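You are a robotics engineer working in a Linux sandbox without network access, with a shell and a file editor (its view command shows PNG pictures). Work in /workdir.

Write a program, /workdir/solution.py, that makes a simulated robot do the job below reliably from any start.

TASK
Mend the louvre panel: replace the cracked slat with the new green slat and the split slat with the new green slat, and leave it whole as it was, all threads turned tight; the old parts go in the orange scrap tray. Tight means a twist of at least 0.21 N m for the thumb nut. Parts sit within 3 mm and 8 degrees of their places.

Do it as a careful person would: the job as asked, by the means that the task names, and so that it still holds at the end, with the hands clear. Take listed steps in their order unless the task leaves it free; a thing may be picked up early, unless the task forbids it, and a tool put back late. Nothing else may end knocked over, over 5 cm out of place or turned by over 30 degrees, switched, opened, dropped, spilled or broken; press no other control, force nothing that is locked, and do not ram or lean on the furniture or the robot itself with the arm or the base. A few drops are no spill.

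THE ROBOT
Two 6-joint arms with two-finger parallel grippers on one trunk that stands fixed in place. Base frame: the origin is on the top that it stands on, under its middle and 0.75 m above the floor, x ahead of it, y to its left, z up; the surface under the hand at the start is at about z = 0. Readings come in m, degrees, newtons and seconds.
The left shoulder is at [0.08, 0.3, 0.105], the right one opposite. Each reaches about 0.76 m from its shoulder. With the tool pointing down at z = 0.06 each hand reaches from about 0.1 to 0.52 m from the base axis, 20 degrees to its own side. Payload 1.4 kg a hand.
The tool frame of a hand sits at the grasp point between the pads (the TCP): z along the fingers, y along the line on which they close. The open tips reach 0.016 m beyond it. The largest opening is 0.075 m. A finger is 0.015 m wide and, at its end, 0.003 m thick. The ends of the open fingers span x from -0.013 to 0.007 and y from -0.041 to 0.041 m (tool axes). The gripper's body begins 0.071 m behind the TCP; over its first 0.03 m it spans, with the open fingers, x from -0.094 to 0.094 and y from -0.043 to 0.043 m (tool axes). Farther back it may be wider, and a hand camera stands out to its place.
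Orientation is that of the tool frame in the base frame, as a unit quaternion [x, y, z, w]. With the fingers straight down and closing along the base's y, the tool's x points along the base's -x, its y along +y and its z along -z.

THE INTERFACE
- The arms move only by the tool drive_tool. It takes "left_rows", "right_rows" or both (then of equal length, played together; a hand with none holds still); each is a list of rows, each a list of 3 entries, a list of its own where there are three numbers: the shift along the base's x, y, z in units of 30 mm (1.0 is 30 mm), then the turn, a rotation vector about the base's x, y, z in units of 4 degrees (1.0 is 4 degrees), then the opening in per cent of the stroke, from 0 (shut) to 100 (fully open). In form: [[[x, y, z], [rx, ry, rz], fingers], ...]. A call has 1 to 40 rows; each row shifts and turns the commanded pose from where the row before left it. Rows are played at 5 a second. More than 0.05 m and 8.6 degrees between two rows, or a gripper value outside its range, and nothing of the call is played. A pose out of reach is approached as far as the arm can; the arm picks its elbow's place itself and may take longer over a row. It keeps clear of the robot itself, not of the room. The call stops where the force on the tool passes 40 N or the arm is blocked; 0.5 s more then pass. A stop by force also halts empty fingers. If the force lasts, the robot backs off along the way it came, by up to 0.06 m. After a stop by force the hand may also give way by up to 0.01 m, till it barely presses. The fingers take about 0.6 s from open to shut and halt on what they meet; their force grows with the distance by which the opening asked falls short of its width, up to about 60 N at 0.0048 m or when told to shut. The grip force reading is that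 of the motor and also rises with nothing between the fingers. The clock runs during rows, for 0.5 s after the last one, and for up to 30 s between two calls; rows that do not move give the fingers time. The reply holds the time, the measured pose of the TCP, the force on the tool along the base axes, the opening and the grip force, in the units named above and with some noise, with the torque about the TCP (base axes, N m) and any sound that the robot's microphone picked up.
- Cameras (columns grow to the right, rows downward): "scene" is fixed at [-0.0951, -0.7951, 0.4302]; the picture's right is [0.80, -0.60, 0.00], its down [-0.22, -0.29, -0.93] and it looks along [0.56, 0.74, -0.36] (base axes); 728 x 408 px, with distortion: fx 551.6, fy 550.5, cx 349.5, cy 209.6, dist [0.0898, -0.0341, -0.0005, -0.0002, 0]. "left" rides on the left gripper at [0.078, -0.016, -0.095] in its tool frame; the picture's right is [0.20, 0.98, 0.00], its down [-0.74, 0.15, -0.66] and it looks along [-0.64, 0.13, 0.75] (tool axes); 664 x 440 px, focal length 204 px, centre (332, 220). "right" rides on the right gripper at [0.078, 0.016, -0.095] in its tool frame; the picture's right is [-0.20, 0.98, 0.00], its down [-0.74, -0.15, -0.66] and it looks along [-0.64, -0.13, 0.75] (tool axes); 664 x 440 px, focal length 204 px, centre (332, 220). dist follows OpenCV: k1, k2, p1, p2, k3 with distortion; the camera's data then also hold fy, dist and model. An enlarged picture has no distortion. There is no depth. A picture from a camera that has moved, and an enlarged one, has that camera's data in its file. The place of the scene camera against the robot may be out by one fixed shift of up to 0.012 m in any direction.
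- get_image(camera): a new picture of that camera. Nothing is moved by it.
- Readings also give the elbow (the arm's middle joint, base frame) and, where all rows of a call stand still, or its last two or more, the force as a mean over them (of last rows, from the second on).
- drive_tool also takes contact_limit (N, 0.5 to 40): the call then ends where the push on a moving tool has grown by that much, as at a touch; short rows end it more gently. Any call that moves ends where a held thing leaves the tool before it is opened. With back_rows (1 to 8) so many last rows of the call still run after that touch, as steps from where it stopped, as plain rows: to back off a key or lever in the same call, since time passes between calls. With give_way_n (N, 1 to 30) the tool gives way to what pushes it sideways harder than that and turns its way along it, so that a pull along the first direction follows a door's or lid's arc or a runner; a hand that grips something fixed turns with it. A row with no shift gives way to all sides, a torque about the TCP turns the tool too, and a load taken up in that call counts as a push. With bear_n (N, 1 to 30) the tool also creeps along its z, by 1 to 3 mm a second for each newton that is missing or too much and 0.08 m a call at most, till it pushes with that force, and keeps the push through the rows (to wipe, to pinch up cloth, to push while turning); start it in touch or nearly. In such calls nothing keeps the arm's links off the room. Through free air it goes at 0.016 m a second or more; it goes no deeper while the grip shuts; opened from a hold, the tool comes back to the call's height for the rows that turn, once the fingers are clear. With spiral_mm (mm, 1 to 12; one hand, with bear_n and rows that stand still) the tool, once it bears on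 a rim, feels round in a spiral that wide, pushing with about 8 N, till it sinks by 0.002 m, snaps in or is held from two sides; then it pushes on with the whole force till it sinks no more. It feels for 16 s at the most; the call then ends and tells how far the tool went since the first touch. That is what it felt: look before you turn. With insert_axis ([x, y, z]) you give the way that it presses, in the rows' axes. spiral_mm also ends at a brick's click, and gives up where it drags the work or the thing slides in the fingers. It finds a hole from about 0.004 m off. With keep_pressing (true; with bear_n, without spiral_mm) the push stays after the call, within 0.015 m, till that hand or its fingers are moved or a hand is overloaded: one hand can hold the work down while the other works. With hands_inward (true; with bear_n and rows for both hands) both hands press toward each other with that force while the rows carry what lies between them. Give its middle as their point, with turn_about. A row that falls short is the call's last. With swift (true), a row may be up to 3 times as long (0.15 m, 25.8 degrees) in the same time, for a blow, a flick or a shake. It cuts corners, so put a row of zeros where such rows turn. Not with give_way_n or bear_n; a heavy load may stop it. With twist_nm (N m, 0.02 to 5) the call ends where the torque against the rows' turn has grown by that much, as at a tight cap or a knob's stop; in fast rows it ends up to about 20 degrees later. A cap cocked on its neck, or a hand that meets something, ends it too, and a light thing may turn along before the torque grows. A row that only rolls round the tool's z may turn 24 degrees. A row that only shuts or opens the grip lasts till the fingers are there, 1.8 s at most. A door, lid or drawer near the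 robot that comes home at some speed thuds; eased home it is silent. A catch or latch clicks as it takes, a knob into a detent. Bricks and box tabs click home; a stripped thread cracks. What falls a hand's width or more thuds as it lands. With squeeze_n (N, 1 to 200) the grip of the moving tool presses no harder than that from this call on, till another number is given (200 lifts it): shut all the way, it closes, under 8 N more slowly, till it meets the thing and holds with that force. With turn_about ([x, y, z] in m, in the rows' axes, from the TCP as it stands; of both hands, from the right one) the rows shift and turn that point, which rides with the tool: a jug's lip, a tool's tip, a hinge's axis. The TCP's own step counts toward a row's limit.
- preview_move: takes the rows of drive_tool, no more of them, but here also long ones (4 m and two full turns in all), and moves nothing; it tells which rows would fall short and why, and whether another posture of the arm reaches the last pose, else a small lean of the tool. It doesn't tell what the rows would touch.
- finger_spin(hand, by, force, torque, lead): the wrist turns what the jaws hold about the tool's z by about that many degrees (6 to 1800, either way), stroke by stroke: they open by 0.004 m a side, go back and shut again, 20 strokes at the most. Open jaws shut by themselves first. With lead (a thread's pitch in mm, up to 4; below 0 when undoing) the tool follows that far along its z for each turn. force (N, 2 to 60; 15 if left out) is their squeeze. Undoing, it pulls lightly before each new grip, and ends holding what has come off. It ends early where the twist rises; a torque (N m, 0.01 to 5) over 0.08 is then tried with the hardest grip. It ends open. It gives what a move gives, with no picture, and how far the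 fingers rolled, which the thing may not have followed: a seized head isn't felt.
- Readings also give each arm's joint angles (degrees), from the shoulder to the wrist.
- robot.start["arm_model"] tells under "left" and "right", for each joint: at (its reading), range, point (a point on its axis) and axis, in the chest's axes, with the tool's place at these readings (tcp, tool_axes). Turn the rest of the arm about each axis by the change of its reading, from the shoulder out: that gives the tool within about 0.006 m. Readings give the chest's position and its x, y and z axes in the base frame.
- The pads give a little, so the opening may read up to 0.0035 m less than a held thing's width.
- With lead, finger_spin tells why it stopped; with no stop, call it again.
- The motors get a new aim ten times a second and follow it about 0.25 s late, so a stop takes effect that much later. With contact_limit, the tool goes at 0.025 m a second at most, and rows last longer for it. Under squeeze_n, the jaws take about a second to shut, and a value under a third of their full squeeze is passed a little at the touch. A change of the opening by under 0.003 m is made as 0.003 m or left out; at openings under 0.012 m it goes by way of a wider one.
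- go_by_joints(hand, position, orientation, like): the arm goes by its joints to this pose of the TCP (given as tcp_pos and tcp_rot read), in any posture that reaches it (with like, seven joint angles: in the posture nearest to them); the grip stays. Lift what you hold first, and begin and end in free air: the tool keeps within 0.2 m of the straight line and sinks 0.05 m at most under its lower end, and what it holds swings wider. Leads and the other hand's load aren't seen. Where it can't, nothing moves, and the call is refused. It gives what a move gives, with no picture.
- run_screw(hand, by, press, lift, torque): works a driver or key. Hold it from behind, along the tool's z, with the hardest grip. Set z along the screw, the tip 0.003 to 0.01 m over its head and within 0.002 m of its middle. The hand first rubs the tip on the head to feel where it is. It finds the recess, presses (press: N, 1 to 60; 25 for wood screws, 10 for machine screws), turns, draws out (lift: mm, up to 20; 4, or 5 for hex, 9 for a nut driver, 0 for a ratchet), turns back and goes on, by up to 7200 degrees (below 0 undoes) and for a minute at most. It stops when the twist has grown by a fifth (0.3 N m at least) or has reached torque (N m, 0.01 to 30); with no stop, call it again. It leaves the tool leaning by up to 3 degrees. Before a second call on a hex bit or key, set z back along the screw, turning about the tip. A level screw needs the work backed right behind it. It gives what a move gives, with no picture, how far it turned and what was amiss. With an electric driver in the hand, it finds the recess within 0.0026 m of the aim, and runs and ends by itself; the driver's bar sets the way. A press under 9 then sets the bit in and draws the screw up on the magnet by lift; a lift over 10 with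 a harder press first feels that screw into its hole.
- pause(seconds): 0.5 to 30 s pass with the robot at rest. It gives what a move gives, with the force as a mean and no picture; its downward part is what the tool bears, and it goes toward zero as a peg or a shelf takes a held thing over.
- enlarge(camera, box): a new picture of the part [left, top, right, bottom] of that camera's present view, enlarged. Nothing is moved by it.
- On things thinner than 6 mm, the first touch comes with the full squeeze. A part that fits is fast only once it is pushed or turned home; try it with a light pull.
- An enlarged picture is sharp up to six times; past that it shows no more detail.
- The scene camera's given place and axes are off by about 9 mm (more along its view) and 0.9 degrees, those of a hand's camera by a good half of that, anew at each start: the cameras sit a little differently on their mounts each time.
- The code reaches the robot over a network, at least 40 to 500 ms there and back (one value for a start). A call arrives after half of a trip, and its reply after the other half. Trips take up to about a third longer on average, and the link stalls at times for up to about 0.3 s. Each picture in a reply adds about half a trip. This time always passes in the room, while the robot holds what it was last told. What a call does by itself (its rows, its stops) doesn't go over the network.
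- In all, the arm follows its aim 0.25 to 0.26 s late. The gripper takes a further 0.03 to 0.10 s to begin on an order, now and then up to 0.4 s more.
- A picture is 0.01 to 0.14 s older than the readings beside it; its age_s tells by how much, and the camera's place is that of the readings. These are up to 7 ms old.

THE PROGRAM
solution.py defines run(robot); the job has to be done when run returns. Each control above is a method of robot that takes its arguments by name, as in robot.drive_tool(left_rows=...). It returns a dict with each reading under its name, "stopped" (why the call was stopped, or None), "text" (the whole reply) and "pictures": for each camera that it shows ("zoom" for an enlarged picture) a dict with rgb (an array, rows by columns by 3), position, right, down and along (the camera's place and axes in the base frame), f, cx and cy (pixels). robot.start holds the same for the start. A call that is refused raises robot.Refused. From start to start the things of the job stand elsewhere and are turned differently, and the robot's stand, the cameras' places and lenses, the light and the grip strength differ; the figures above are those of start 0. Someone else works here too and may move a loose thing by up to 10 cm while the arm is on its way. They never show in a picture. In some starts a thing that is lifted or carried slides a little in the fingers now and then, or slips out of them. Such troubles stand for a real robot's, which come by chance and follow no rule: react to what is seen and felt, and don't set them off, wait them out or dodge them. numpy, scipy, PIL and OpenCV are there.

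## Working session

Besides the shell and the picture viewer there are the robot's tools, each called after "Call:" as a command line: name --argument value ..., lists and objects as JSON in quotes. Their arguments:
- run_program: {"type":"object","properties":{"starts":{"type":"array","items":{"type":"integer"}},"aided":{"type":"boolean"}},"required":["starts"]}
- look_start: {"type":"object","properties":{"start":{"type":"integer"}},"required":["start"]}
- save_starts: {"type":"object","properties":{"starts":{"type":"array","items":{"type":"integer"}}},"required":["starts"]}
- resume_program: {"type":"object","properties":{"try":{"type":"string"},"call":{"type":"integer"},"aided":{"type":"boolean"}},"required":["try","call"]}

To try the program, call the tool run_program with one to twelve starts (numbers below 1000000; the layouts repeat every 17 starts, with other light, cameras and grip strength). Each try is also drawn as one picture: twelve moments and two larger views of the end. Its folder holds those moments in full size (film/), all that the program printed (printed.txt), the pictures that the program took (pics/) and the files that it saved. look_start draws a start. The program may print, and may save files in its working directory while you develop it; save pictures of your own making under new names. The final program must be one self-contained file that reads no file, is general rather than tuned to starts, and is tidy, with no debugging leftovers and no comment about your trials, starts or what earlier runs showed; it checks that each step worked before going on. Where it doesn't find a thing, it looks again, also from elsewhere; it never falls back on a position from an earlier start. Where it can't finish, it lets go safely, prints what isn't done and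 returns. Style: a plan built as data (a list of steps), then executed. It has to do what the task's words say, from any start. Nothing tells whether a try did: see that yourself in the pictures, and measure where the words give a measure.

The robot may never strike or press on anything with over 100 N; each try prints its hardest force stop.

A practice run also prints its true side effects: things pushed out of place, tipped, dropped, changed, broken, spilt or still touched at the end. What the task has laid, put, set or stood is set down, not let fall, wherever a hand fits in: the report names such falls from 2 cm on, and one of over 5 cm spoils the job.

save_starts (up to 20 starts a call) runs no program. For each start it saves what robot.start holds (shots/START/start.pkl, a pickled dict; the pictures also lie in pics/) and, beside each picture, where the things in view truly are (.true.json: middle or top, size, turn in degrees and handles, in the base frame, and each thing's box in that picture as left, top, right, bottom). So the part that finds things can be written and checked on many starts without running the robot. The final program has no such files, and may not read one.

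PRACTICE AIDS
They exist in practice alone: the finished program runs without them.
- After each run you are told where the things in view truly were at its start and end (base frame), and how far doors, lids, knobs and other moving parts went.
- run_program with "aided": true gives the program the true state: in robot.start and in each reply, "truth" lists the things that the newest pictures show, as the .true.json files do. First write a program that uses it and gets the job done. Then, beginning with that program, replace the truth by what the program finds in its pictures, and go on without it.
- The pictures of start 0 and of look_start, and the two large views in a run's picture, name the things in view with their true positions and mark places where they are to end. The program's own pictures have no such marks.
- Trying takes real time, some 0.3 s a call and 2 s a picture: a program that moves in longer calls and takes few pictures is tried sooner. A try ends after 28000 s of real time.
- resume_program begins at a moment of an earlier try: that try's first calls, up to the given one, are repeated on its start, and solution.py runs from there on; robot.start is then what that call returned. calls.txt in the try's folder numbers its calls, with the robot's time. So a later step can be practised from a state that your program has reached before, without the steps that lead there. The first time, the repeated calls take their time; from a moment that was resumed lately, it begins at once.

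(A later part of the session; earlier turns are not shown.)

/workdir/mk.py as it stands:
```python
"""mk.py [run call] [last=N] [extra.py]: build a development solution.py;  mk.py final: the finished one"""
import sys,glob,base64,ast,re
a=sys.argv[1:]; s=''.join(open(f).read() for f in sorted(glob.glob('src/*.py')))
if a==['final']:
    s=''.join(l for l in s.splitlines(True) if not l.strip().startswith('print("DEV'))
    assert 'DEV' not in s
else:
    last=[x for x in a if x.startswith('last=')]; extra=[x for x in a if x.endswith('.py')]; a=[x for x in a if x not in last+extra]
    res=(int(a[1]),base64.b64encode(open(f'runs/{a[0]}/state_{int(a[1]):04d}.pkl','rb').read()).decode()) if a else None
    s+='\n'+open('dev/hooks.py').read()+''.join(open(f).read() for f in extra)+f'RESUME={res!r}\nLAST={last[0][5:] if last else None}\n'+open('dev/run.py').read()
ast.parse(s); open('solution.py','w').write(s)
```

```bash
cd /workdir && python3 mk.py final && cp solution.py tmp/solution_031.py && cp -r src tmp/src_031 && wc solution.py && (python3 -m pyflakes solution.py 2>&1 | head); grep -n -E "print\(|open\(|truth|DEV|pickle|#" solution.py | cut -c1-150; awk 'length>130' solution.py | wc -l; head -30 solution.py
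```

```text
 1985 11443 95590 solution.py
python3.13: No module named pyflakes
19:# ---------------------------------------------------------------- rigid motions (4 x 4 matrices)
98:# ---------------------------------------------------------------- convex solids
194:# ---------------------------------------------------------------- the parts
195:# Frame axes: x along the slats, y along the strips, z up from the table, origin between the studs.
277:# ---------------------------------------------------------------- pictures
369:# ---------------------------------------------------------------- coarse search in a view from above
403:# ---------------------------------------------------------------- fitting a model to the edges in pictures
505:# ---------------------------------------------------------------- wide search in all six freedoms
598:# ---------------------------------------------------------------- an arm
638:    # kinematics
709:    # motion
814:    # seeing
903:# ---------------------------------------------------------------- finding things
918:# How a thing shows from above: its colour, its pattern at some heights, and its pose over that pattern.
932:# How a loose part can lie: axes through its middle with z across its flat side, the turns about them that leave
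933:# it the same, the attitudes that a fall leaves it in, the spread of a fall, and the tilt that still counts as flat.
1172:# ---------------------------------------------------------------- grips
1174:# A way to hold a part: the tool's pose in the part's axes, the opening before the grip, and the width held.
1198:# The grips with which parts go into the frame, and those for parts that lie anyhow; the better ones first.
1211:# How a part goes into its seat: its poses on the way down; the height at which it rests and the slack on that; below
1212:# what height over it the hand feels round a catch, with what radii (mm) and yaws (degrees); and how far aside it is
1213:# aimed in further attempts (mm). A slat goes between the rails one end after the other.
1224:# ---------------------------------------------------------------- the job
1263:    # getting ready
1352:    # taking hold
1575:    # letting go
1716:    # after trouble
1754:    def lower_and_open(self, arm):
1759:    # nuts
1878:    # strips and slats
1974:            print(f"While trying to {name}: {trouble}.")
1983:            print("Not done:", "; ".join(name for name, *_ in PLAN[number:]))
1985:    print("The panel is mended.")
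5
import copy
from collections import namedtuple
from contextlib import contextmanager, nullcontext, suppress
from itertools import islice, product

import cv2
import numpy as np
from scipy.optimize import least_squares
from scipy.spatial import ConvexHull
from scipy.spatial.transform import Rotation

MM = 0.001


class Failed(Exception):
    """A step could not be done."""


# ---------------------------------------------------------------- rigid motions (4 x 4 matrices)

def from_twist(v):
    """The motion for a shift and a rotation vector, or a stack of motions for rows of them."""
    v = np.array(v, float)
    T = np.tile(np.eye(4), v.shape[:-1] + (1, 1))
    T[..., :3, :3] = Rotation.from_rotvec(v[..., 3:].copy()).as_matrix()
    T[..., :3, 3] = v[..., :3]
    return T


def to_twist(T):
```

Call:
run_program --starts '[130,131,132,133,134,135,136,137,138,139,140,141]'

```text
start 130: the program ran to its end; ended at 1588 s after 938 calls; force stops 0; side effects: none; picture: runs/031_start130/film.png
truly, at the start (base frame, m): green louvre frame middle [0.357, -0.17, 0.025], turned -97.0 degrees; green slat middle [0.364, -0.071, 0.021], turned -97.0 degrees; green slat middle [0.346, 0.207, 0.03], turned -93.0 degrees; green slat middle [0.354, -0.15, 0.021], turned -97.0 degrees; green slat middle [0.35, -0.19, 0.021], turned -97.0 degrees; green slat middle [0.343, 0.146, 0.03], turned -93.0 degrees; green slat middle [0.34, -0.269, 0.021], turned -97.0 degrees; cover strip middle [0.263, -0.159, 0.032], turned -97.0 degrees; cover strip middle [0.441, -0.181, 0.032], turned -97.0 degrees; thumb nut middle [0.263, -0.159, 0.044], turned -97.0 degrees; thumb nut middle [0.441, -0.181, 0.044], turned -97.0 degrees; cracked slat middle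 [0.359, -0.11, 0.021], turned -97.0 degrees; split slat middle [0.345, -0.229, 0.021], turned -97.0 degrees; orange scrap tray top [0.323, 0.36, 0.004], turned -86.0 degrees; orange scrap tray middle [0.323, 0.36, 0.015], turned -86.0 degrees; slat rest middle [0.344, 0.177, 0.012], turned -93.0 degrees
truly, at the end (base frame, m): green louvre frame middle [0.358, -0.17, 0.025], turned -97.0 degrees; green slat middle [0.366, -0.07, 0.021], turned -97.0 degrees; green slat middle [0.344, -0.228, 0.021], turned -98.0 degrees; green slat middle [0.355, -0.149, 0.021], turned -97.0 degrees; green slat middle [0.349, -0.189, 0.021], turned -97.0 degrees; green slat middle [0.36, -0.11, 0.021], turned -98.0 degrees; green slat middle [0.339, -0.268, 0.021], turned -97.0 degrees; cover strip middle [0.263, -0.157, 0.032], turned -98.0 degrees; cover strip middle [0.442, -0.18, 0.032], turned -97.0 degrees; thumb nut middle [0.263, -0.157, 0.044], turned 52.0 degrees; thumb nut middle [0.442, -0.181, 0.044], turned 48.0 degrees; cracked slat middle [0.323, 0.395, 0.012], turned -86.0 degrees; split slat middle [0.325, 0.336, 0.012], turned -85.0 degrees; orange scrap tray top [0.323, 0.365, 0.004], turned -86.0 degrees; orange scrap tray middle [0.323, 0.365, 0.015], turned -86.0 degrees; desk fan speed dial middle [0.467, 0.553, 0.047], turned to 0.0 degrees (shut 0.0, open 120.0)
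truly, parts that move: desk fan speed dial turns from 0 (shut) to 120 (open) degrees: 0 at the start, 0 to 0 on the way, 0 at the end; mosquito heater switch turns from -7 (shut) to 7 (open) degrees: -7 at the start, -7 to -7 on the way, -7 at the end
The panel is mended.

start 131: the program ran to its end; ended at 1518 s after 976 calls; force stops 0; side effects: none; picture: runs/031_start131/film.png
truly, at the start (base frame, m): green louvre frame middle [0.328, -0.19, 0.025], turned -92.0 degrees; green slat middle [0.326, -0.09, 0.021], turned -92.0 degrees; green slat middle [0.32, 0.225, 0.03], turned -97.0 degrees; green slat middle [0.323, -0.17, 0.021], turned -92.0 degrees; green slat middle [0.321, -0.21, 0.021], turned -92.0 degrees; green slat middle [0.312, 0.164, 0.03], turned -97.0 degrees; green slat middle [0.318, -0.29, 0.021], turned -92.0 degrees; cover strip middle [0.232, -0.186, 0.032], turned -92.0 degrees; cover strip middle [0.412, -0.194, 0.032], turned -92.0 degrees; thumb nut middle [0.412, -0.194, 0.044], turned -92.0 degrees; cracked slat middle [0.325, -0.13, 0.021], turned -92.0 degrees; split slat middle [0.319, -0.25, 0.021], turned -92.0 degrees; orange scrap tray top [0.32, 0.37, 0.004], turned -90.0 degrees; orange scrap tray middle [0.32, 0.37, 0.015], turned -90.0 degrees; slat rest middle [0.316, 0.194, 0.012], turned -97.0 degrees; louvre leaflet middle [0.62, -0.285, 0.133], turned -90.0 degrees
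truly, at the end (base frame, m): green louvre frame middle [0.324, -0.188, 0.025], turned -93.0 degrees; green slat middle [0.326, -0.088, 0.021], turned -93.0 degrees; green slat middle [0.316, -0.248, 0.021], turned -93.0 degrees; green slat middle [0.321, -0.168, 0.021], turned -93.0 degrees; green slat middle [0.318, -0.208, 0.021], turned -93.0 degrees; green slat middle [0.323, -0.128, 0.021], turned -93.0 degrees; green slat middle [0.314, -0.288, 0.021], turned -93.0 degrees; cover strip middle [0.229, -0.182, 0.032], turned -93.0 degrees; cover strip middle [0.409, -0.194, 0.032], turned -93.0 degrees; thumb nut middle [0.229, -0.183, 0.044], turned 58.0 degrees; thumb nut middle [0.409, -0.193, 0.044], turned 58.0 degrees; cracked slat middle [0.321, 0.405, 0.012], turned -92.0 degrees; split slat middle [0.324, 0.346, 0.012], turned -90.0 degrees; orange scrap tray top [0.32, 0.376, 0.004], turned -90.0 degrees; orange scrap tray middle [0.32, 0.376, 0.015], turned -90.0 degrees; slat rest middle [0.316, 0.194, 0.012], turned -97.0 degrees
truly, parts that move: desk fan speed dial turns from 0 (shut) to 120 (open) degrees: 0 at the start, 0 to 0 on the way, 0 at the end; mosquito heater switch turns from -7 (shut) to 7 (open) degrees: -7 at the start, -7 to -7 on the way, -7 at the end
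The panel is mended.

start 132: the program ran to its end; ended at 1715 s after 1069 calls; force stops 0; side effects: none; picture: runs/031_start132/film.png
truly, at the start (base frame, m): green louvre frame middle [0.306, -0.168, 0.025], turned -103.0 degrees; green slat middle [0.324, -0.07, 0.021], turned -103.0 degrees; green slat middle [0.269, 0.233, 0.03], turned -96.0 degrees; green slat middle [0.306, -0.148, 0.021], turned -103.0 degrees; green slat middle [0.296, -0.187, 0.021], turned -103.0 degrees; green slat middle [0.262, 0.171, 0.03], turned -96.0 degrees; green slat middle [0.278, -0.264, 0.021], turned -103.0 degrees; cover strip middle [0.213, -0.146, 0.032], turned -103.0 degrees; cover strip middle [0.389, -0.188, 0.032], turned -103.0 degrees; thumb nut middle [0.213, -0.146, 0.044], turned -103.0 degrees; thumb nut middle [0.389, -0.188, 0.044], turned -103.0 degrees; cracked slat middle [0.315, -0.109, 0.021], turned -103.0 degrees; split slat middle [0.287, -0.225, 0.021], turned -103.0 degrees; orange scrap tray top [0.27, 0.37, 0.004], turned -90.0 degrees; louvre leaflet middle [0.57, -0.285, 0.133], turned -90.0 degrees; orange scrap tray middle [0.27, 0.37, 0.015], turned -90.0 degrees
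truly, at the end (base frame, m): green louvre frame middle [0.302, -0.17, 0.025], turned -106.0 degrees; green slat middle [0.325, -0.072, 0.021], turned -106.0 degrees; green slat middle [0.282, -0.226, 0.021], turned -106.0 degrees; green slat middle [0.302, -0.149, 0.021], turned -106.0 degrees; green slat middle [0.291, -0.187, 0.021], turned -106.0 degrees; green slat middle [0.314, -0.11, 0.021], turned -106.0 degrees; green slat middle [0.27, -0.264, 0.021], turned -106.0 degrees; cover strip middle [0.211, -0.144, 0.032], turned -106.0 degrees; cover strip middle [0.384, -0.193, 0.032], turned -106.0 degrees; thumb nut middle [0.211, -0.144, 0.044], turned 26.0 degrees; thumb nut middle [0.384, -0.193, 0.044], turned 33.0 degrees; cracked slat middle [0.268, 0.403, 0.012], turned -88.0 degrees; split slat middle [0.272, 0.344, 0.012], turned 91.0 degrees; orange scrap tray top [0.27, 0.372, 0.004], turned -90.0 degrees; orange scrap tray middle [0.27, 0.372, 0.015], turned -90.0 degrees; desk fan speed dial middle [0.417, 0.553, 0.047], turned to 0.0 degrees (shut 0.0, open 120.0)
truly, parts that move: desk fan speed dial turns from 0 (shut) to 120 (open) degrees: 0 at the start, 0 to 0 on the way, 0 at the end; mosquito heater switch turns from -7 (shut) to 7 (open) degrees: -7 at the start, -7 to -7 on the way, -7 at the end
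While trying to take off the near nut: a nut slipped out of the fingers.
While trying to lay the second damaged slat in the tray: a slat slipped out of the fingers.
The panel is mended.

start 133: the program ran to its end; ended at 1713 s after 1047 calls; force stops 0; side effects: none; picture: runs/031_start133/film.png
truly, at the start (base frame, m): green louvre frame middle [0.362, -0.183, 0.025], turned -84.0 degrees; green slat middle [0.346, -0.084, 0.021], turned -84.0 degrees; green slat middle [0.32, 0.211, 0.03], turned -78.0 degrees; green slat middle [0.354, -0.163, 0.021], turned -84.0 degrees; green slat middle [0.359, -0.203, 0.021], turned -84.0 degrees; green slat middle [0.333, 0.151, 0.03], turned -78.0 degrees; green slat middle [0.367, -0.283, 0.021], turned -84.0 degrees; cover strip middle [0.267, -0.193, 0.032], turned -84.0 degrees; cover strip middle [0.446, -0.174, 0.032], turned -84.0 degrees; thumb nut middle [0.267, -0.193, 0.044], turned -84.0 degrees; thumb nut middle [0.446, -0.174, 0.044], turned -84.0 degrees; cracked slat middle [0.35, -0.124, 0.021], turned -84.0 degrees; split slat middle [0.363, -0.243, 0.021], turned -84.0 degrees; orange scrap tray top [0.32, 0.37, 0.004], turned -90.0 degrees; orange scrap tray middle [0.32, 0.37, 0.015], turned -90.0 degrees; slat rest middle [0.327, 0.181, 0.012], turned -78.0 degrees
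truly, at the end (base frame, m): green louvre frame middle [0.363, -0.181, 0.025], turned -85.0 degrees; green slat middle [0.349, -0.081, 0.021], turned -85.0 degrees; green slat middle [0.363, -0.241, 0.021], turned -85.0 degrees; green slat middle [0.356, -0.161, 0.021], turned -85.0 degrees; green slat middle [0.359, -0.201, 0.021], turned -85.0 degrees; green slat middle [0.352, -0.121, 0.021], turned -85.0 degrees; green slat middle [0.367, -0.28, 0.021], turned -85.0 degrees; cover strip middle [0.268, -0.189, 0.032], turned -85.0 degrees; cover strip middle [0.448, -0.173, 0.032], turned -85.0 degrees; thumb nut middle [0.268, -0.189, 0.044], turned 83.0 degrees; thumb nut middle [0.448, -0.173, 0.044], turned 72.0 degrees; cracked slat middle [0.323, 0.41, 0.012], turned -92.0 degrees; split slat middle [0.32, 0.349, 0.012], turned -91.0 degrees; orange scrap tray top [0.32, 0.378, 0.004], turned -90.0 degrees; orange scrap tray middle [0.32, 0.378, 0.015], turned -90.0 degrees; desk fan speed dial middle [0.467, 0.553, 0.047], turned to 0.0 degrees (shut 0.0, open 120.0)
truly, parts that move: desk fan speed dial turns from 0 (shut) to 120 (open) degrees: 0 at the start, 0 to 0 on the way, 0 at the end; mosquito heater switch turns from -7 (shut) to 7 (open) degrees: -7 at the start, -7 to -7 on the way, -7 at the end
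While trying to put on the near nut: the fingers did not get hold of a nut.
The panel is mended.

start 134: the program ran to its end; ended at 1439 s after 987 calls; force stops 0; side effects: none; picture: runs/031_start134/film.png
truly, at the start (base frame, m): green louvre frame middle [0.361, -0.185, 0.025], turned -96.0 degrees; green slat middle [0.366, -0.085, 0.021], turned -96.0 degrees; green slat middle [0.34, 0.222, 0.03], turned -85.0 degrees; green slat middle [0.358, -0.164, 0.021], turned -96.0 degrees; green slat middle [0.353, -0.204, 0.021], turned -96.0 degrees; green slat middle [0.346, 0.16, 0.03], turned -85.0 degrees; green slat middle [0.345, -0.284, 0.021], turned -96.0 degrees; cover strip middle [0.266, -0.175, 0.032], turned -96.0 degrees; cover strip middle [0.445, -0.194, 0.032], turned -96.0 degrees; thumb nut middle [0.266, -0.175, 0.044], turned -96.0 degrees; thumb nut middle [0.445, -0.194, 0.044], turned -96.0 degrees; cracked slat middle [0.362, -0.124, 0.021], turned -96.0 degrees; split slat middle [0.349, -0.244, 0.021], turned -96.0 degrees; orange scrap tray top [0.311, 0.365, 0.004], turned -93.0 degrees; orange scrap tray middle [0.311, 0.365, 0.015], turned -93.0 degrees; slat rest middle [0.343, 0.191, 0.012], turned -85.0 degrees
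truly, at the end (base frame, m): green louvre frame middle [0.358, -0.185, 0.025], turned -97.0 degrees; green slat middle [0.365, -0.085, 0.021], turned -97.0 degrees; green slat middle [0.346, -0.244, 0.021], turned -97.0 degrees; green slat middle [0.355, -0.165, 0.021], turned -97.0 degrees; green slat middle [0.35, -0.204, 0.021], turned -97.0 degrees; green slat middle [0.36, -0.125, 0.021], turned -97.0 degrees; green slat middle [0.341, -0.284, 0.021], turned -97.0 degrees; cover strip middle [0.263, -0.173, 0.032], turned -97.0 degrees; cover strip middle [0.442, -0.196, 0.032], turned -97.0 degrees; thumb nut middle [0.263, -0.173, 0.044], turned 46.0 degrees; thumb nut middle [0.442, -0.196, 0.044], turned 57.0 degrees; cracked slat middle [0.312, 0.394, 0.012], turned -93.0 degrees; split slat middle [0.309, 0.338, 0.012], turned -93.0 degrees; orange scrap tray top [0.311, 0.367, 0.004], turned -93.0 degrees; orange scrap tray middle [0.311, 0.367, 0.015], turned -93.0 degrees; desk fan speed dial middle [0.467, 0.553, 0.047], turned to 0.0 degrees (shut 0.0, open 120.0)
truly, parts that move: desk fan speed dial turns from 0 (shut) to 120 (open) degrees: 0 at the start, 0 to 0 on the way, 0 at the end; mosquito heater switch turns from -7 (shut) to 7 (open) degrees: -7 at the start, -7 to -7 on the way, -7 at the end
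While trying to put on the near nut: a nut slipped out of the fingers.
The panel is mended.

start 135: the program ran to its end; ended at 1710 s after 1027 calls; force stops 0; side effects: none; picture: runs/031_start135/film.png
truly, at the start (base frame, m): green louvre frame middle [0.339, -0.185, 0.025], turned -95.0 degrees; green slat middle [0.343, -0.085, 0.021], turned -95.0 degrees; green slat middle [0.313, 0.2, 0.03], turned -91.0 degrees; green slat middle [0.336, -0.165, 0.021], turned -95.0 degrees; green slat middle [0.332, -0.205, 0.021], turned -95.0 degrees; green slat middle [0.311, 0.138, 0.03], turned -91.0 degrees; green slat middle [0.325, -0.284, 0.021], turned -95.0 degrees; cover strip middle [0.244, -0.177, 0.032], turned -95.0 degrees; cover strip middle [0.424, -0.193, 0.032], turned -95.0 degrees; thumb nut middle [0.244, -0.177, 0.044], turned -95.0 degrees; thumb nut middle [0.424, -0.193, 0.044], turned -95.0 degrees; cracked slat middle [0.339, -0.125, 0.021], turned -95.0 degrees; split slat middle [0.329, -0.244, 0.021], turned -95.0 degrees; orange scrap tray top [0.331, 0.352, 0.004], turned -90.0 degrees; orange scrap tray middle [0.331, 0.352, 0.015], turned -90.0 degrees; slat rest middle [0.312, 0.169, 0.012], turned -91.0 degrees
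truly, at the end (base frame, m): green louvre frame middle [0.34, -0.185, 0.025], turned -95.0 degrees; green slat middle [0.343, -0.085, 0.021], turned -95.0 degrees; green slat middle [0.329, -0.245, 0.021], turned -95.0 degrees; green slat middle [0.336, -0.165, 0.021], turned -95.0 degrees; green slat middle [0.333, -0.204, 0.021], turned -95.0 degrees; green slat middle [0.341, -0.125, 0.021], turned -96.0 degrees; green slat middle [0.326, -0.284, 0.021], turned -95.0 degrees; cover strip middle [0.245, -0.176, 0.032], turned -95.0 degrees; cover strip middle [0.425, -0.193, 0.032], turned -95.0 degrees; thumb nut middle [0.245, -0.177, 0.044], turned 56.0 degrees; thumb nut middle [0.424, -0.193, 0.044], turned 51.0 degrees; cracked slat middle [0.331, 0.385, 0.012], turned -91.0 degrees; split slat middle [0.33, 0.328, 0.012], turned -91.0 degrees; orange scrap tray top [0.331, 0.356, 0.004], turned -90.0 degrees; orange scrap tray middle [0.331, 0.356, 0.015], turned -90.0 degrees; desk fan speed dial middle [0.467, 0.553, 0.047], turned to 0.0 degrees (shut 0.0, open 120.0)
truly, parts that move: desk fan speed dial turns from 0 (shut) to 120 (open) degrees: 0 at the start, 0 to 0 on the way, 0 at the end; mosquito heater switch turns from -7 (shut) to 7 (open) degrees: -7 at the start, -7 to -7 on the way, -7 at the end
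While trying to put on the far nut: a nut slipped out of the fingers.
The panel is mended.

start 136: the program ran to its end; ended at 1608 s after 999 calls; force stops 0; side effects: none; picture: runs/031_start136/film.png
truly, at the start (base frame, m): green louvre frame middle [0.359, -0.162, 0.025], turned -83.0 degrees; green slat middle [0.342, -0.063, 0.021], turned -83.0 degrees; green slat middle [0.333, 0.21, 0.03], turned -104.0 degrees; green slat middle [0.352, -0.143, 0.021], turned -83.0 degrees; green slat middle [0.356, -0.182, 0.021], turned -83.0 degrees; green slat middle [0.318, 0.15, 0.03], turned -104.0 degrees; green slat middle [0.366, -0.262, 0.021], turned -83.0 degrees; cover strip middle [0.265, -0.173, 0.032], turned -83.0 degrees; cover strip middle [0.443, -0.152, 0.032], turned -83.0 degrees; thumb nut middle [0.265, -0.173, 0.044], turned -83.0 degrees; thumb nut middle [0.443, -0.152, 0.044], turned -83.0 degrees; cracked slat middle [0.347, -0.103, 0.021], turned -83.0 degrees; split slat middle [0.361, -0.222, 0.021], turned -83.0 degrees; orange scrap tray top [0.326, 0.365, 0.004], turned -92.0 degrees; orange scrap tray middle [0.326, 0.365, 0.015], turned -92.0 degrees; slat rest middle [0.326, 0.18, 0.012], turned -104.0 degrees
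truly, at the end (base frame, m): green louvre frame middle [0.359, -0.164, 0.025], turned -85.0 degrees; green slat middle [0.345, -0.065, 0.021], turned -85.0 degrees; green slat middle [0.358, -0.225, 0.021], turned -85.0 degrees; green slat middle [0.352, -0.144, 0.021], turned -85.0 degrees; green slat middle [0.355, -0.184, 0.021], turned -85.0 degrees; green slat middle [0.348, -0.104, 0.021], turned -85.0 degrees; green slat middle [0.363, -0.264, 0.021], turned -85.0 degrees; cover strip middle [0.263, -0.173, 0.032], turned -85.0 degrees; cover strip middle [0.443, -0.157, 0.032], turned -85.0 degrees; thumb nut middle [0.263, -0.173, 0.044], turned 82.0 degrees; thumb nut middle [0.443, -0.156, 0.044], turned 79.0 degrees; cracked slat middle [0.325, 0.401, 0.012], turned -94.0 degrees; split slat middle [0.327, 0.341, 0.012], turned -92.0 degrees; orange scrap tray top [0.326, 0.37, 0.004], turned -92.0 degrees; orange scrap tray middle [0.326, 0.37, 0.015], turned -92.0 degrees; desk fan speed dial middle [0.467, 0.553, 0.047], turned to 0.0 degrees (shut 0.0, open 120.0)
truly, parts that move: desk fan speed dial turns from 0 (shut) to 120 (open) degrees: 0 at the start, 0 to 0 on the way, 0 at the end; mosquito heater switch turns from -7 (shut) to 7 (open) degrees: -7 at the start, -7 to -7 on the way, -7 at the end
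The panel is mended.

start 137: the program ran to its end; ended at 1818 s after 961 calls; force stops 0; side effects: none; picture: runs/031_start137/film.png
truly, at the start (base frame, m): green louvre frame middle [0.373, -0.184, 0.025], turned -91.0 degrees; green slat middle [0.368, -0.084, 0.021], turned -91.0 degrees; green slat middle [0.33, 0.204, 0.03], turned -77.0 degrees; green slat middle [0.367, -0.164, 0.021], turned -91.0 degrees; green slat middle [0.367, -0.204, 0.021], turned -91.0 degrees; green slat middle [0.344, 0.144, 0.03], turned -77.0 degrees; green slat middle [0.366, -0.284, 0.021], turned -91.0 degrees; cover strip middle [0.277, -0.183, 0.032], turned -91.0 degrees; cover strip middle [0.457, -0.185, 0.032], turned -91.0 degrees; thumb nut middle [0.277, -0.183, 0.044], turned -91.0 degrees; thumb nut middle [0.457, -0.185, 0.044], turned -91.0 degrees; cracked slat middle [0.368, -0.124, 0.021], turned -91.0 degrees; split slat middle [0.366, -0.244, 0.021], turned -91.0 degrees; orange scrap tray top [0.329, 0.368, 0.004], turned -88.0 degrees; orange scrap tray middle [0.329, 0.368, 0.015], turned -88.0 degrees; slat rest middle [0.337, 0.174, 0.012], turned -77.0 degrees
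truly, at the end (base frame, m): green louvre frame middle [0.37, -0.184, 0.025], turned -91.0 degrees; green slat middle [0.368, -0.084, 0.021], turned -91.0 degrees; green slat middle [0.364, -0.244, 0.021], turned -92.0 degrees; green slat middle [0.365, -0.164, 0.021], turned -91.0 degrees; green slat middle [0.364, -0.204, 0.021], turned -91.0 degrees; green slat middle [0.366, -0.124, 0.021], turned -92.0 degrees; green slat middle [0.363, -0.284, 0.021], turned -91.0 degrees; cover strip middle [0.275, -0.182, 0.032], turned -92.0 degrees; cover strip middle [0.455, -0.186, 0.032], turned -92.0 degrees; thumb nut middle [0.274, -0.182, 0.044], turned 62.0 degrees; thumb nut middle [0.454, -0.186, 0.044], turned 40.0 degrees; cracked slat middle [0.329, 0.399, 0.012], turned -88.0 degrees; split slat middle [0.329, 0.346, 0.012], turned -89.0 degrees; orange scrap tray top [0.329, 0.372, 0.004], turned -89.0 degrees; orange scrap tray middle [0.329, 0.372, 0.015], turned -89.0 degrees; desk fan speed dial middle [0.467, 0.553, 0.047], turned to 0.0 degrees (shut 0.0, open 120.0)
truly, parts that move: desk fan speed dial turns from 0 (shut) to 120 (open) degrees: 0 at the start, 0 to 0 on the way, 0 at the end; mosquito heater switch turns from -7 (shut) to 7 (open) degrees: -7 at the start, -7 to -7 on the way, -7 at the end
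The panel is mended.

start 138: the program ran to its end; ended at 1331 s after 923 calls; force stops 0; side effects: none; picture: runs/031_start138/film.png
truly, at the start (base frame, m): green louvre frame middle [0.352, -0.173, 0.025], turned -88.0 degrees; green slat middle [0.342, -0.073, 0.021], turned -88.0 degrees; green slat middle [0.319, 0.219, 0.03], turned -80.0 degrees; green slat middle [0.345, -0.153, 0.021], turned -88.0 degrees; green slat middle [0.347, -0.193, 0.021], turned -88.0 degrees; green slat middle [0.33, 0.158, 0.03], turned -80.0 degrees; green slat middle [0.35, -0.273, 0.021], turned -88.0 degrees; cover strip middle [0.256, -0.176, 0.032], turned -88.0 degrees; cover strip middle [0.436, -0.169, 0.032], turned -88.0 degrees; thumb nut middle [0.256, -0.176, 0.044], turned -88.0 degrees; thumb nut middle [0.436, -0.169, 0.044], turned -88.0 degrees; cracked slat middle [0.344, -0.113, 0.021], turned -88.0 degrees; split slat middle [0.348, -0.233, 0.021], turned -88.0 degrees; orange scrap tray top [0.334, 0.365, 0.004], turned -90.0 degrees; orange scrap tray middle [0.334, 0.365, 0.015], turned -90.0 degrees; slat rest middle [0.325, 0.188, 0.012], turned -80.0 degrees
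truly, at the end (base frame, m): green louvre frame middle [0.35, -0.174, 0.025], turned -89.0 degrees; green slat middle [0.342, -0.074, 0.021], turned -89.0 degrees; green slat middle [0.346, -0.234, 0.021], turned -89.0 degrees; green slat middle [0.344, -0.154, 0.021], turned -89.0 degrees; green slat middle [0.345, -0.194, 0.021], turned -89.0 degrees; green slat middle [0.343, -0.114, 0.021], turned -89.0 degrees; green slat middle [0.347, -0.274, 0.021], turned -89.0 degrees; cover strip middle [0.254, -0.176, 0.032], turned -89.0 degrees; cover strip middle [0.434, -0.173, 0.032], turned -89.0 degrees; thumb nut middle [0.254, -0.176, 0.044], turned 65.0 degrees; thumb nut middle [0.434, -0.173, 0.044], turned 62.0 degrees; cracked slat middle [0.338, 0.396, 0.012], turned -90.0 degrees; split slat middle [0.336, 0.338, 0.012], turned -89.0 degrees; orange scrap tray top [0.334, 0.37, 0.004], turned -89.0 degrees; orange scrap tray middle [0.334, 0.37, 0.015], turned -89.0 degrees; slat rest middle [0.325, 0.188, 0.012], turned -80.0 degrees
truly, parts that move: desk fan speed dial turns from 0 (shut) to 120 (open) degrees: 0 at the start, 0 to 0 on the way, 0 at the end; mosquito heater switch turns from -7 (shut) to 7 (open) degrees: -7 at the start, -7 to -7 on the way, -7 at the end
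The panel is mended.

start 139: the program ran to its end; ended at 1676 s after 1032 calls; force stops 0; side effects: none; picture: runs/031_start139/film.png
truly, at the start (base frame, m): green louvre frame middle [0.358, -0.164, 0.025], turned -92.0 degrees; green slat middle [0.357, -0.064, 0.021], turned -92.0 degrees; green slat middle [0.322, 0.238, 0.03], turned -94.0 degrees; green slat middle [0.354, -0.144, 0.021], turned -92.0 degrees; green slat middle [0.352, -0.183, 0.021], turned -92.0 degrees; green slat middle [0.318, 0.176, 0.03], turned -94.0 degrees; green slat middle [0.349, -0.263, 0.021], turned -92.0 degrees; cover strip middle [0.263, -0.16, 0.032], turned -92.0 degrees; cover strip middle [0.443, -0.167, 0.032], turned -92.0 degrees; thumb nut middle [0.263, -0.16, 0.044], turned -92.0 degrees; thumb nut middle [0.443, -0.167, 0.044], turned -92.0 degrees; cracked slat middle [0.355, -0.104, 0.021], turned -92.0 degrees; split slat middle [0.35, -0.223, 0.021], turned -92.0 degrees; orange scrap tray top [0.32, 0.37, 0.004], turned -90.0 degrees; orange scrap tray middle [0.32, 0.37, 0.015], turned -90.0 degrees; slat rest middle [0.32, 0.207, 0.012], turned -94.0 degrees
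truly, at the end (base frame, m): green louvre frame middle [0.358, -0.162, 0.025], turned -93.0 degrees; green slat middle [0.359, -0.062, 0.021], turned -93.0 degrees; green slat middle [0.35, -0.222, 0.021], turned -94.0 degrees; green slat middle [0.354, -0.142, 0.021], turned -93.0 degrees; green slat middle [0.351, -0.182, 0.021], turned -93.0 degrees; green slat middle [0.357, -0.102, 0.021], turned -93.0 degrees; green slat middle [0.347, -0.262, 0.021], turned -93.0 degrees; cover strip middle [0.263, -0.156, 0.032], turned -94.0 degrees; cover strip middle [0.443, -0.167, 0.032], turned -94.0 degrees; thumb nut middle [0.263, -0.157, 0.044], turned 60.0 degrees; thumb nut middle [0.442, -0.167, 0.044], turned 145.0 degrees; cracked slat middle [0.322, 0.402, 0.012], turned -88.0 degrees; split slat middle [0.322, 0.342, 0.012], turned -89.0 degrees; orange scrap tray top [0.32, 0.374, 0.004], turned -90.0 degrees; orange scrap tray middle [0.32, 0.374, 0.015], turned -90.0 degrees; slat rest middle [0.32, 0.207, 0.012], turned -94.0 degrees
truly, parts that move: mosquito heater switch turns from -7 (shut) to 7 (open) degrees: -7 at the start, -7 to -7 on the way, -7 at the end; desk fan speed dial turns from 0 (shut) to 120 (open) degrees: 0 at the start, 0 to 0 on the way, 0 at the end
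While trying to take off the far nut: a nut slipped out of the fingers.
While trying to put on the near strip: a strip slipped out of the fingers.
The panel is mended.

start 140: the program ran to its end; ended at 1538 s after 969 calls; force stops 0; side effects: none; picture: runs/031_start140/film.png
truly, at the start (base frame, m): green louvre frame middle [0.349, -0.173, 0.025], turned -91.0 degrees; green slat middle [0.345, -0.073, 0.021], turned -91.0 degrees; green slat middle [0.34, 0.208, 0.03], turned -92.0 degrees; green slat middle [0.344, -0.153, 0.021], turned -91.0 degrees; green slat middle [0.343, -0.193, 0.021], turned -91.0 degrees; green slat middle [0.338, 0.146, 0.03], turned -92.0 degrees; green slat middle [0.342, -0.273, 0.021], turned -91.0 degrees; cover strip middle [0.253, -0.172, 0.032], turned -91.0 degrees; cover strip middle [0.433, -0.175, 0.032], turned -91.0 degrees; thumb nut middle [0.253, -0.172, 0.044], turned -91.0 degrees; thumb nut middle [0.433, -0.175, 0.044], turned -91.0 degrees; cracked slat middle [0.344, -0.113, 0.021], turned -91.0 degrees; split slat middle [0.343, -0.233, 0.021], turned -91.0 degrees; orange scrap tray top [0.328, 0.368, 0.004], turned -89.0 degrees; orange scrap tray middle [0.328, 0.368, 0.015], turned -89.0 degrees; slat rest middle [0.339, 0.177, 0.012], turned -92.0 degrees
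truly, at the end (base frame, m): green louvre frame middle [0.348, -0.173, 0.025], turned -91.0 degrees; green slat middle [0.345, -0.073, 0.021], turned -91.0 degrees; green slat middle [0.341, -0.233, 0.021], turned -92.0 degrees; green slat middle [0.343, -0.153, 0.021], turned -91.0 degrees; green slat middle [0.342, -0.193, 0.021], turned -91.0 degrees; green slat middle [0.343, -0.113, 0.021], turned -91.0 degrees; green slat middle [0.341, -0.273, 0.021], turned -91.0 degrees; cover strip middle [0.253, -0.171, 0.032], turned -91.0 degrees; cover strip middle [0.433, -0.175, 0.032], turned -91.0 degrees; thumb nut middle [0.253, -0.171, 0.044], turned 63.0 degrees; thumb nut middle [0.433, -0.175, 0.044], turned 58.0 degrees; cracked slat middle [0.327, 0.402, 0.012], turned -87.0 degrees; split slat middle [0.329, 0.341, 0.012], turned -90.0 degrees; orange scrap tray top [0.328, 0.369, 0.004], turned -89.0 degrees; orange scrap tray middle [0.328, 0.369, 0.015], turned -89.0 degrees; desk fan speed dial middle [0.467, 0.553, 0.047], turned to 0.0 degrees (shut 0.0, open 120.0)
truly, parts that move: desk fan speed dial turns from 0 (shut) to 120 (open) degrees: 0 at the start, 0 to 0 on the way, 0 at the end; mosquito heater switch turns from -7 (shut) to 7 (open) degrees: -7 at the start, -7 to -7 on the way, -7 at the end
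The panel is mended.

start 141: the program ran to its end; ended at 1494 s after 949 calls; force stops 0; side effects: none; picture: runs/031_start141/film.png
truly, at the start (base frame, m): green louvre frame middle [0.33, -0.169, 0.025], turned -99.0 degrees; green slat middle [0.341, -0.07, 0.021], turned -99.0 degrees; green slat middle [0.33, 0.225, 0.03], turned -91.0 degrees; green slat middle [0.328, -0.149, 0.021], turned -99.0 degrees; green slat middle [0.321, -0.188, 0.021], turned -99.0 degrees; green slat middle [0.329, 0.163, 0.03], turned -91.0 degrees; green slat middle [0.308, -0.267, 0.021], turned -99.0 degrees; cover strip middle [0.236, -0.154, 0.032], turned -99.0 degrees; cover strip middle [0.413, -0.183, 0.032], turned -99.0 degrees; thumb nut middle [0.236, -0.154, 0.044], turned -99.0 degrees; thumb nut middle [0.413, -0.183, 0.044], turned -99.0 degrees; cracked slat middle [0.334, -0.109, 0.021], turned -99.0 degrees; split slat middle [0.315, -0.228, 0.021], turned -99.0 degrees; orange scrap tray top [0.333, 0.362, 0.004], turned -88.0 degrees; orange scrap tray middle [0.333, 0.362, 0.015], turned -88.0 degrees; slat rest middle [0.33, 0.194, 0.012], turned -91.0 degrees
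truly, at the end (base frame, m): green louvre frame middle [0.33, -0.17, 0.025], turned -101.0 degrees; green slat middle [0.344, -0.07, 0.021], turned -101.0 degrees; green slat middle [0.313, -0.227, 0.021], turned -101.0 degrees; green slat middle [0.328, -0.149, 0.021], turned -101.0 degrees; green slat middle [0.32, -0.188, 0.021], turned -101.0 degrees; green slat middle [0.336, -0.11, 0.021], turned -101.0 degrees; green slat middle [0.305, -0.267, 0.021], turned -101.0 degrees; cover strip middle [0.236, -0.152, 0.032], turned -101.0 degrees; cover strip middle [0.413, -0.186, 0.032], turned -101.0 degrees; thumb nut middle [0.236, -0.152, 0.044], turned 49.0 degrees; thumb nut middle [0.413, -0.186, 0.044], turned 50.0 degrees; cracked slat middle [0.334, 0.394, 0.012], turned -88.0 degrees; split slat middle [0.335, 0.332, 0.012], turned -87.0 degrees; orange scrap tray top [0.333, 0.362, 0.004], turned -88.0 degrees; orange scrap tray middle [0.333, 0.362, 0.015], turned -88.0 degrees; slat rest middle [0.33, 0.194, 0.012], turned -91.0 degrees
truly, parts that move: desk fan speed dial turns from 0 (shut) to 120 (open) degrees: 0 at the start, 0 to 0 on the way, 0 at the end; mosquito heater switch turns from -7 (shut) to 7 (open) degrees: -7 at the start, -7 to -7 on the way, -7 at the end
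The panel is mended.
```

View /workdir/runs/031_start139/film.png

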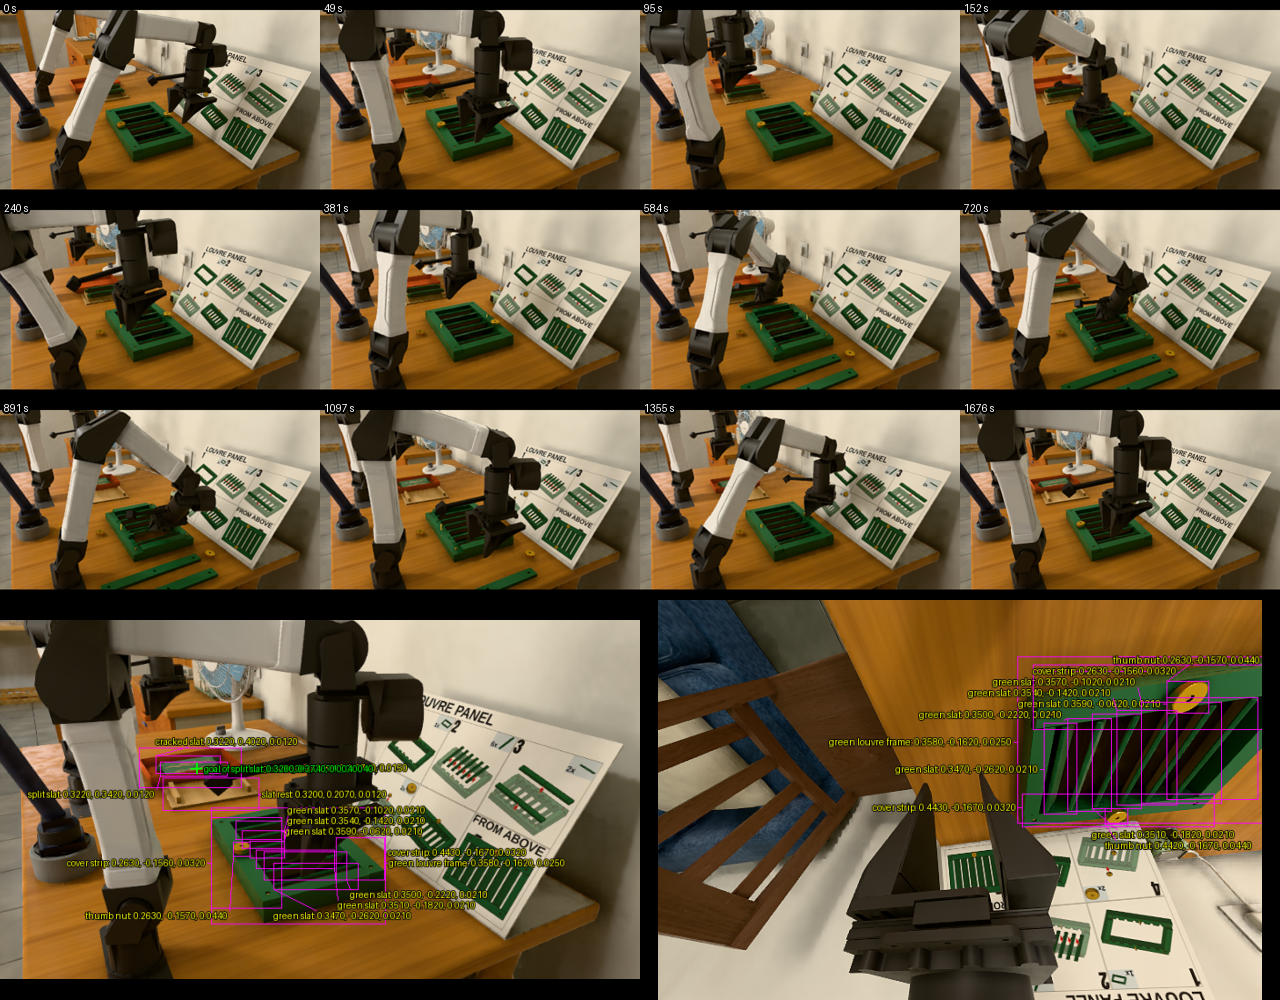

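```bash
cd /workdir; ls runs/031_start139 runs/031_start139/film | head -40; tail -30 runs/031_start139/calls.txt | cut -c1-220
```

```text
runs/031_start139:
calls.txt
film
film.png
pics
printed.txt
solution.py

runs/031_start139/film:
00_0s.png
01_49s.png
02_95s.png
03_152s.png
04_240s.png
05_381s.png
06_584s.png
07_720s.png
08_891s.png
09_1097s.png
10_1355s.png
11_1676s.png
1003 1614.0 s drive_tool
1004 1623.4 s drive_tool
1005 1626.3 s drive_tool
1006 1626.6 s get_image
1007 1628.0 s drive_tool
1008 1629.1 s drive_tool
1009 1638.5 s drive_tool
1010 1641.4 s drive_tool
1011 1641.7 s get_image
1012 1643.1 s drive_tool
1013 1644.9 s drive_tool
1014 1645.8 s drive_tool
1015 1646.9 s drive_tool
1016 1648.1 s drive_tool
1017 1649.6 s drive_tool
1018 1651.1 s drive_tool
1019 1652.7 s drive_tool
1020 1654.2 s drive_tool
1021 1655.7 s drive_tool
1022 1657.3 s drive_tool
1023 1658.8 s drive_tool
1024 1660.4 s drive_tool
1025 1661.9 s drive_tool
1026 1663.4 s drive_tool
1027 1664.9 s drive_tool
1028 1666.6 s drive_tool
1029 1667.8 s drive_tool
1030 1669.1 s drive_tool
1031 1672.2 s drive_tool
1032 1675.8 s drive_tool
```

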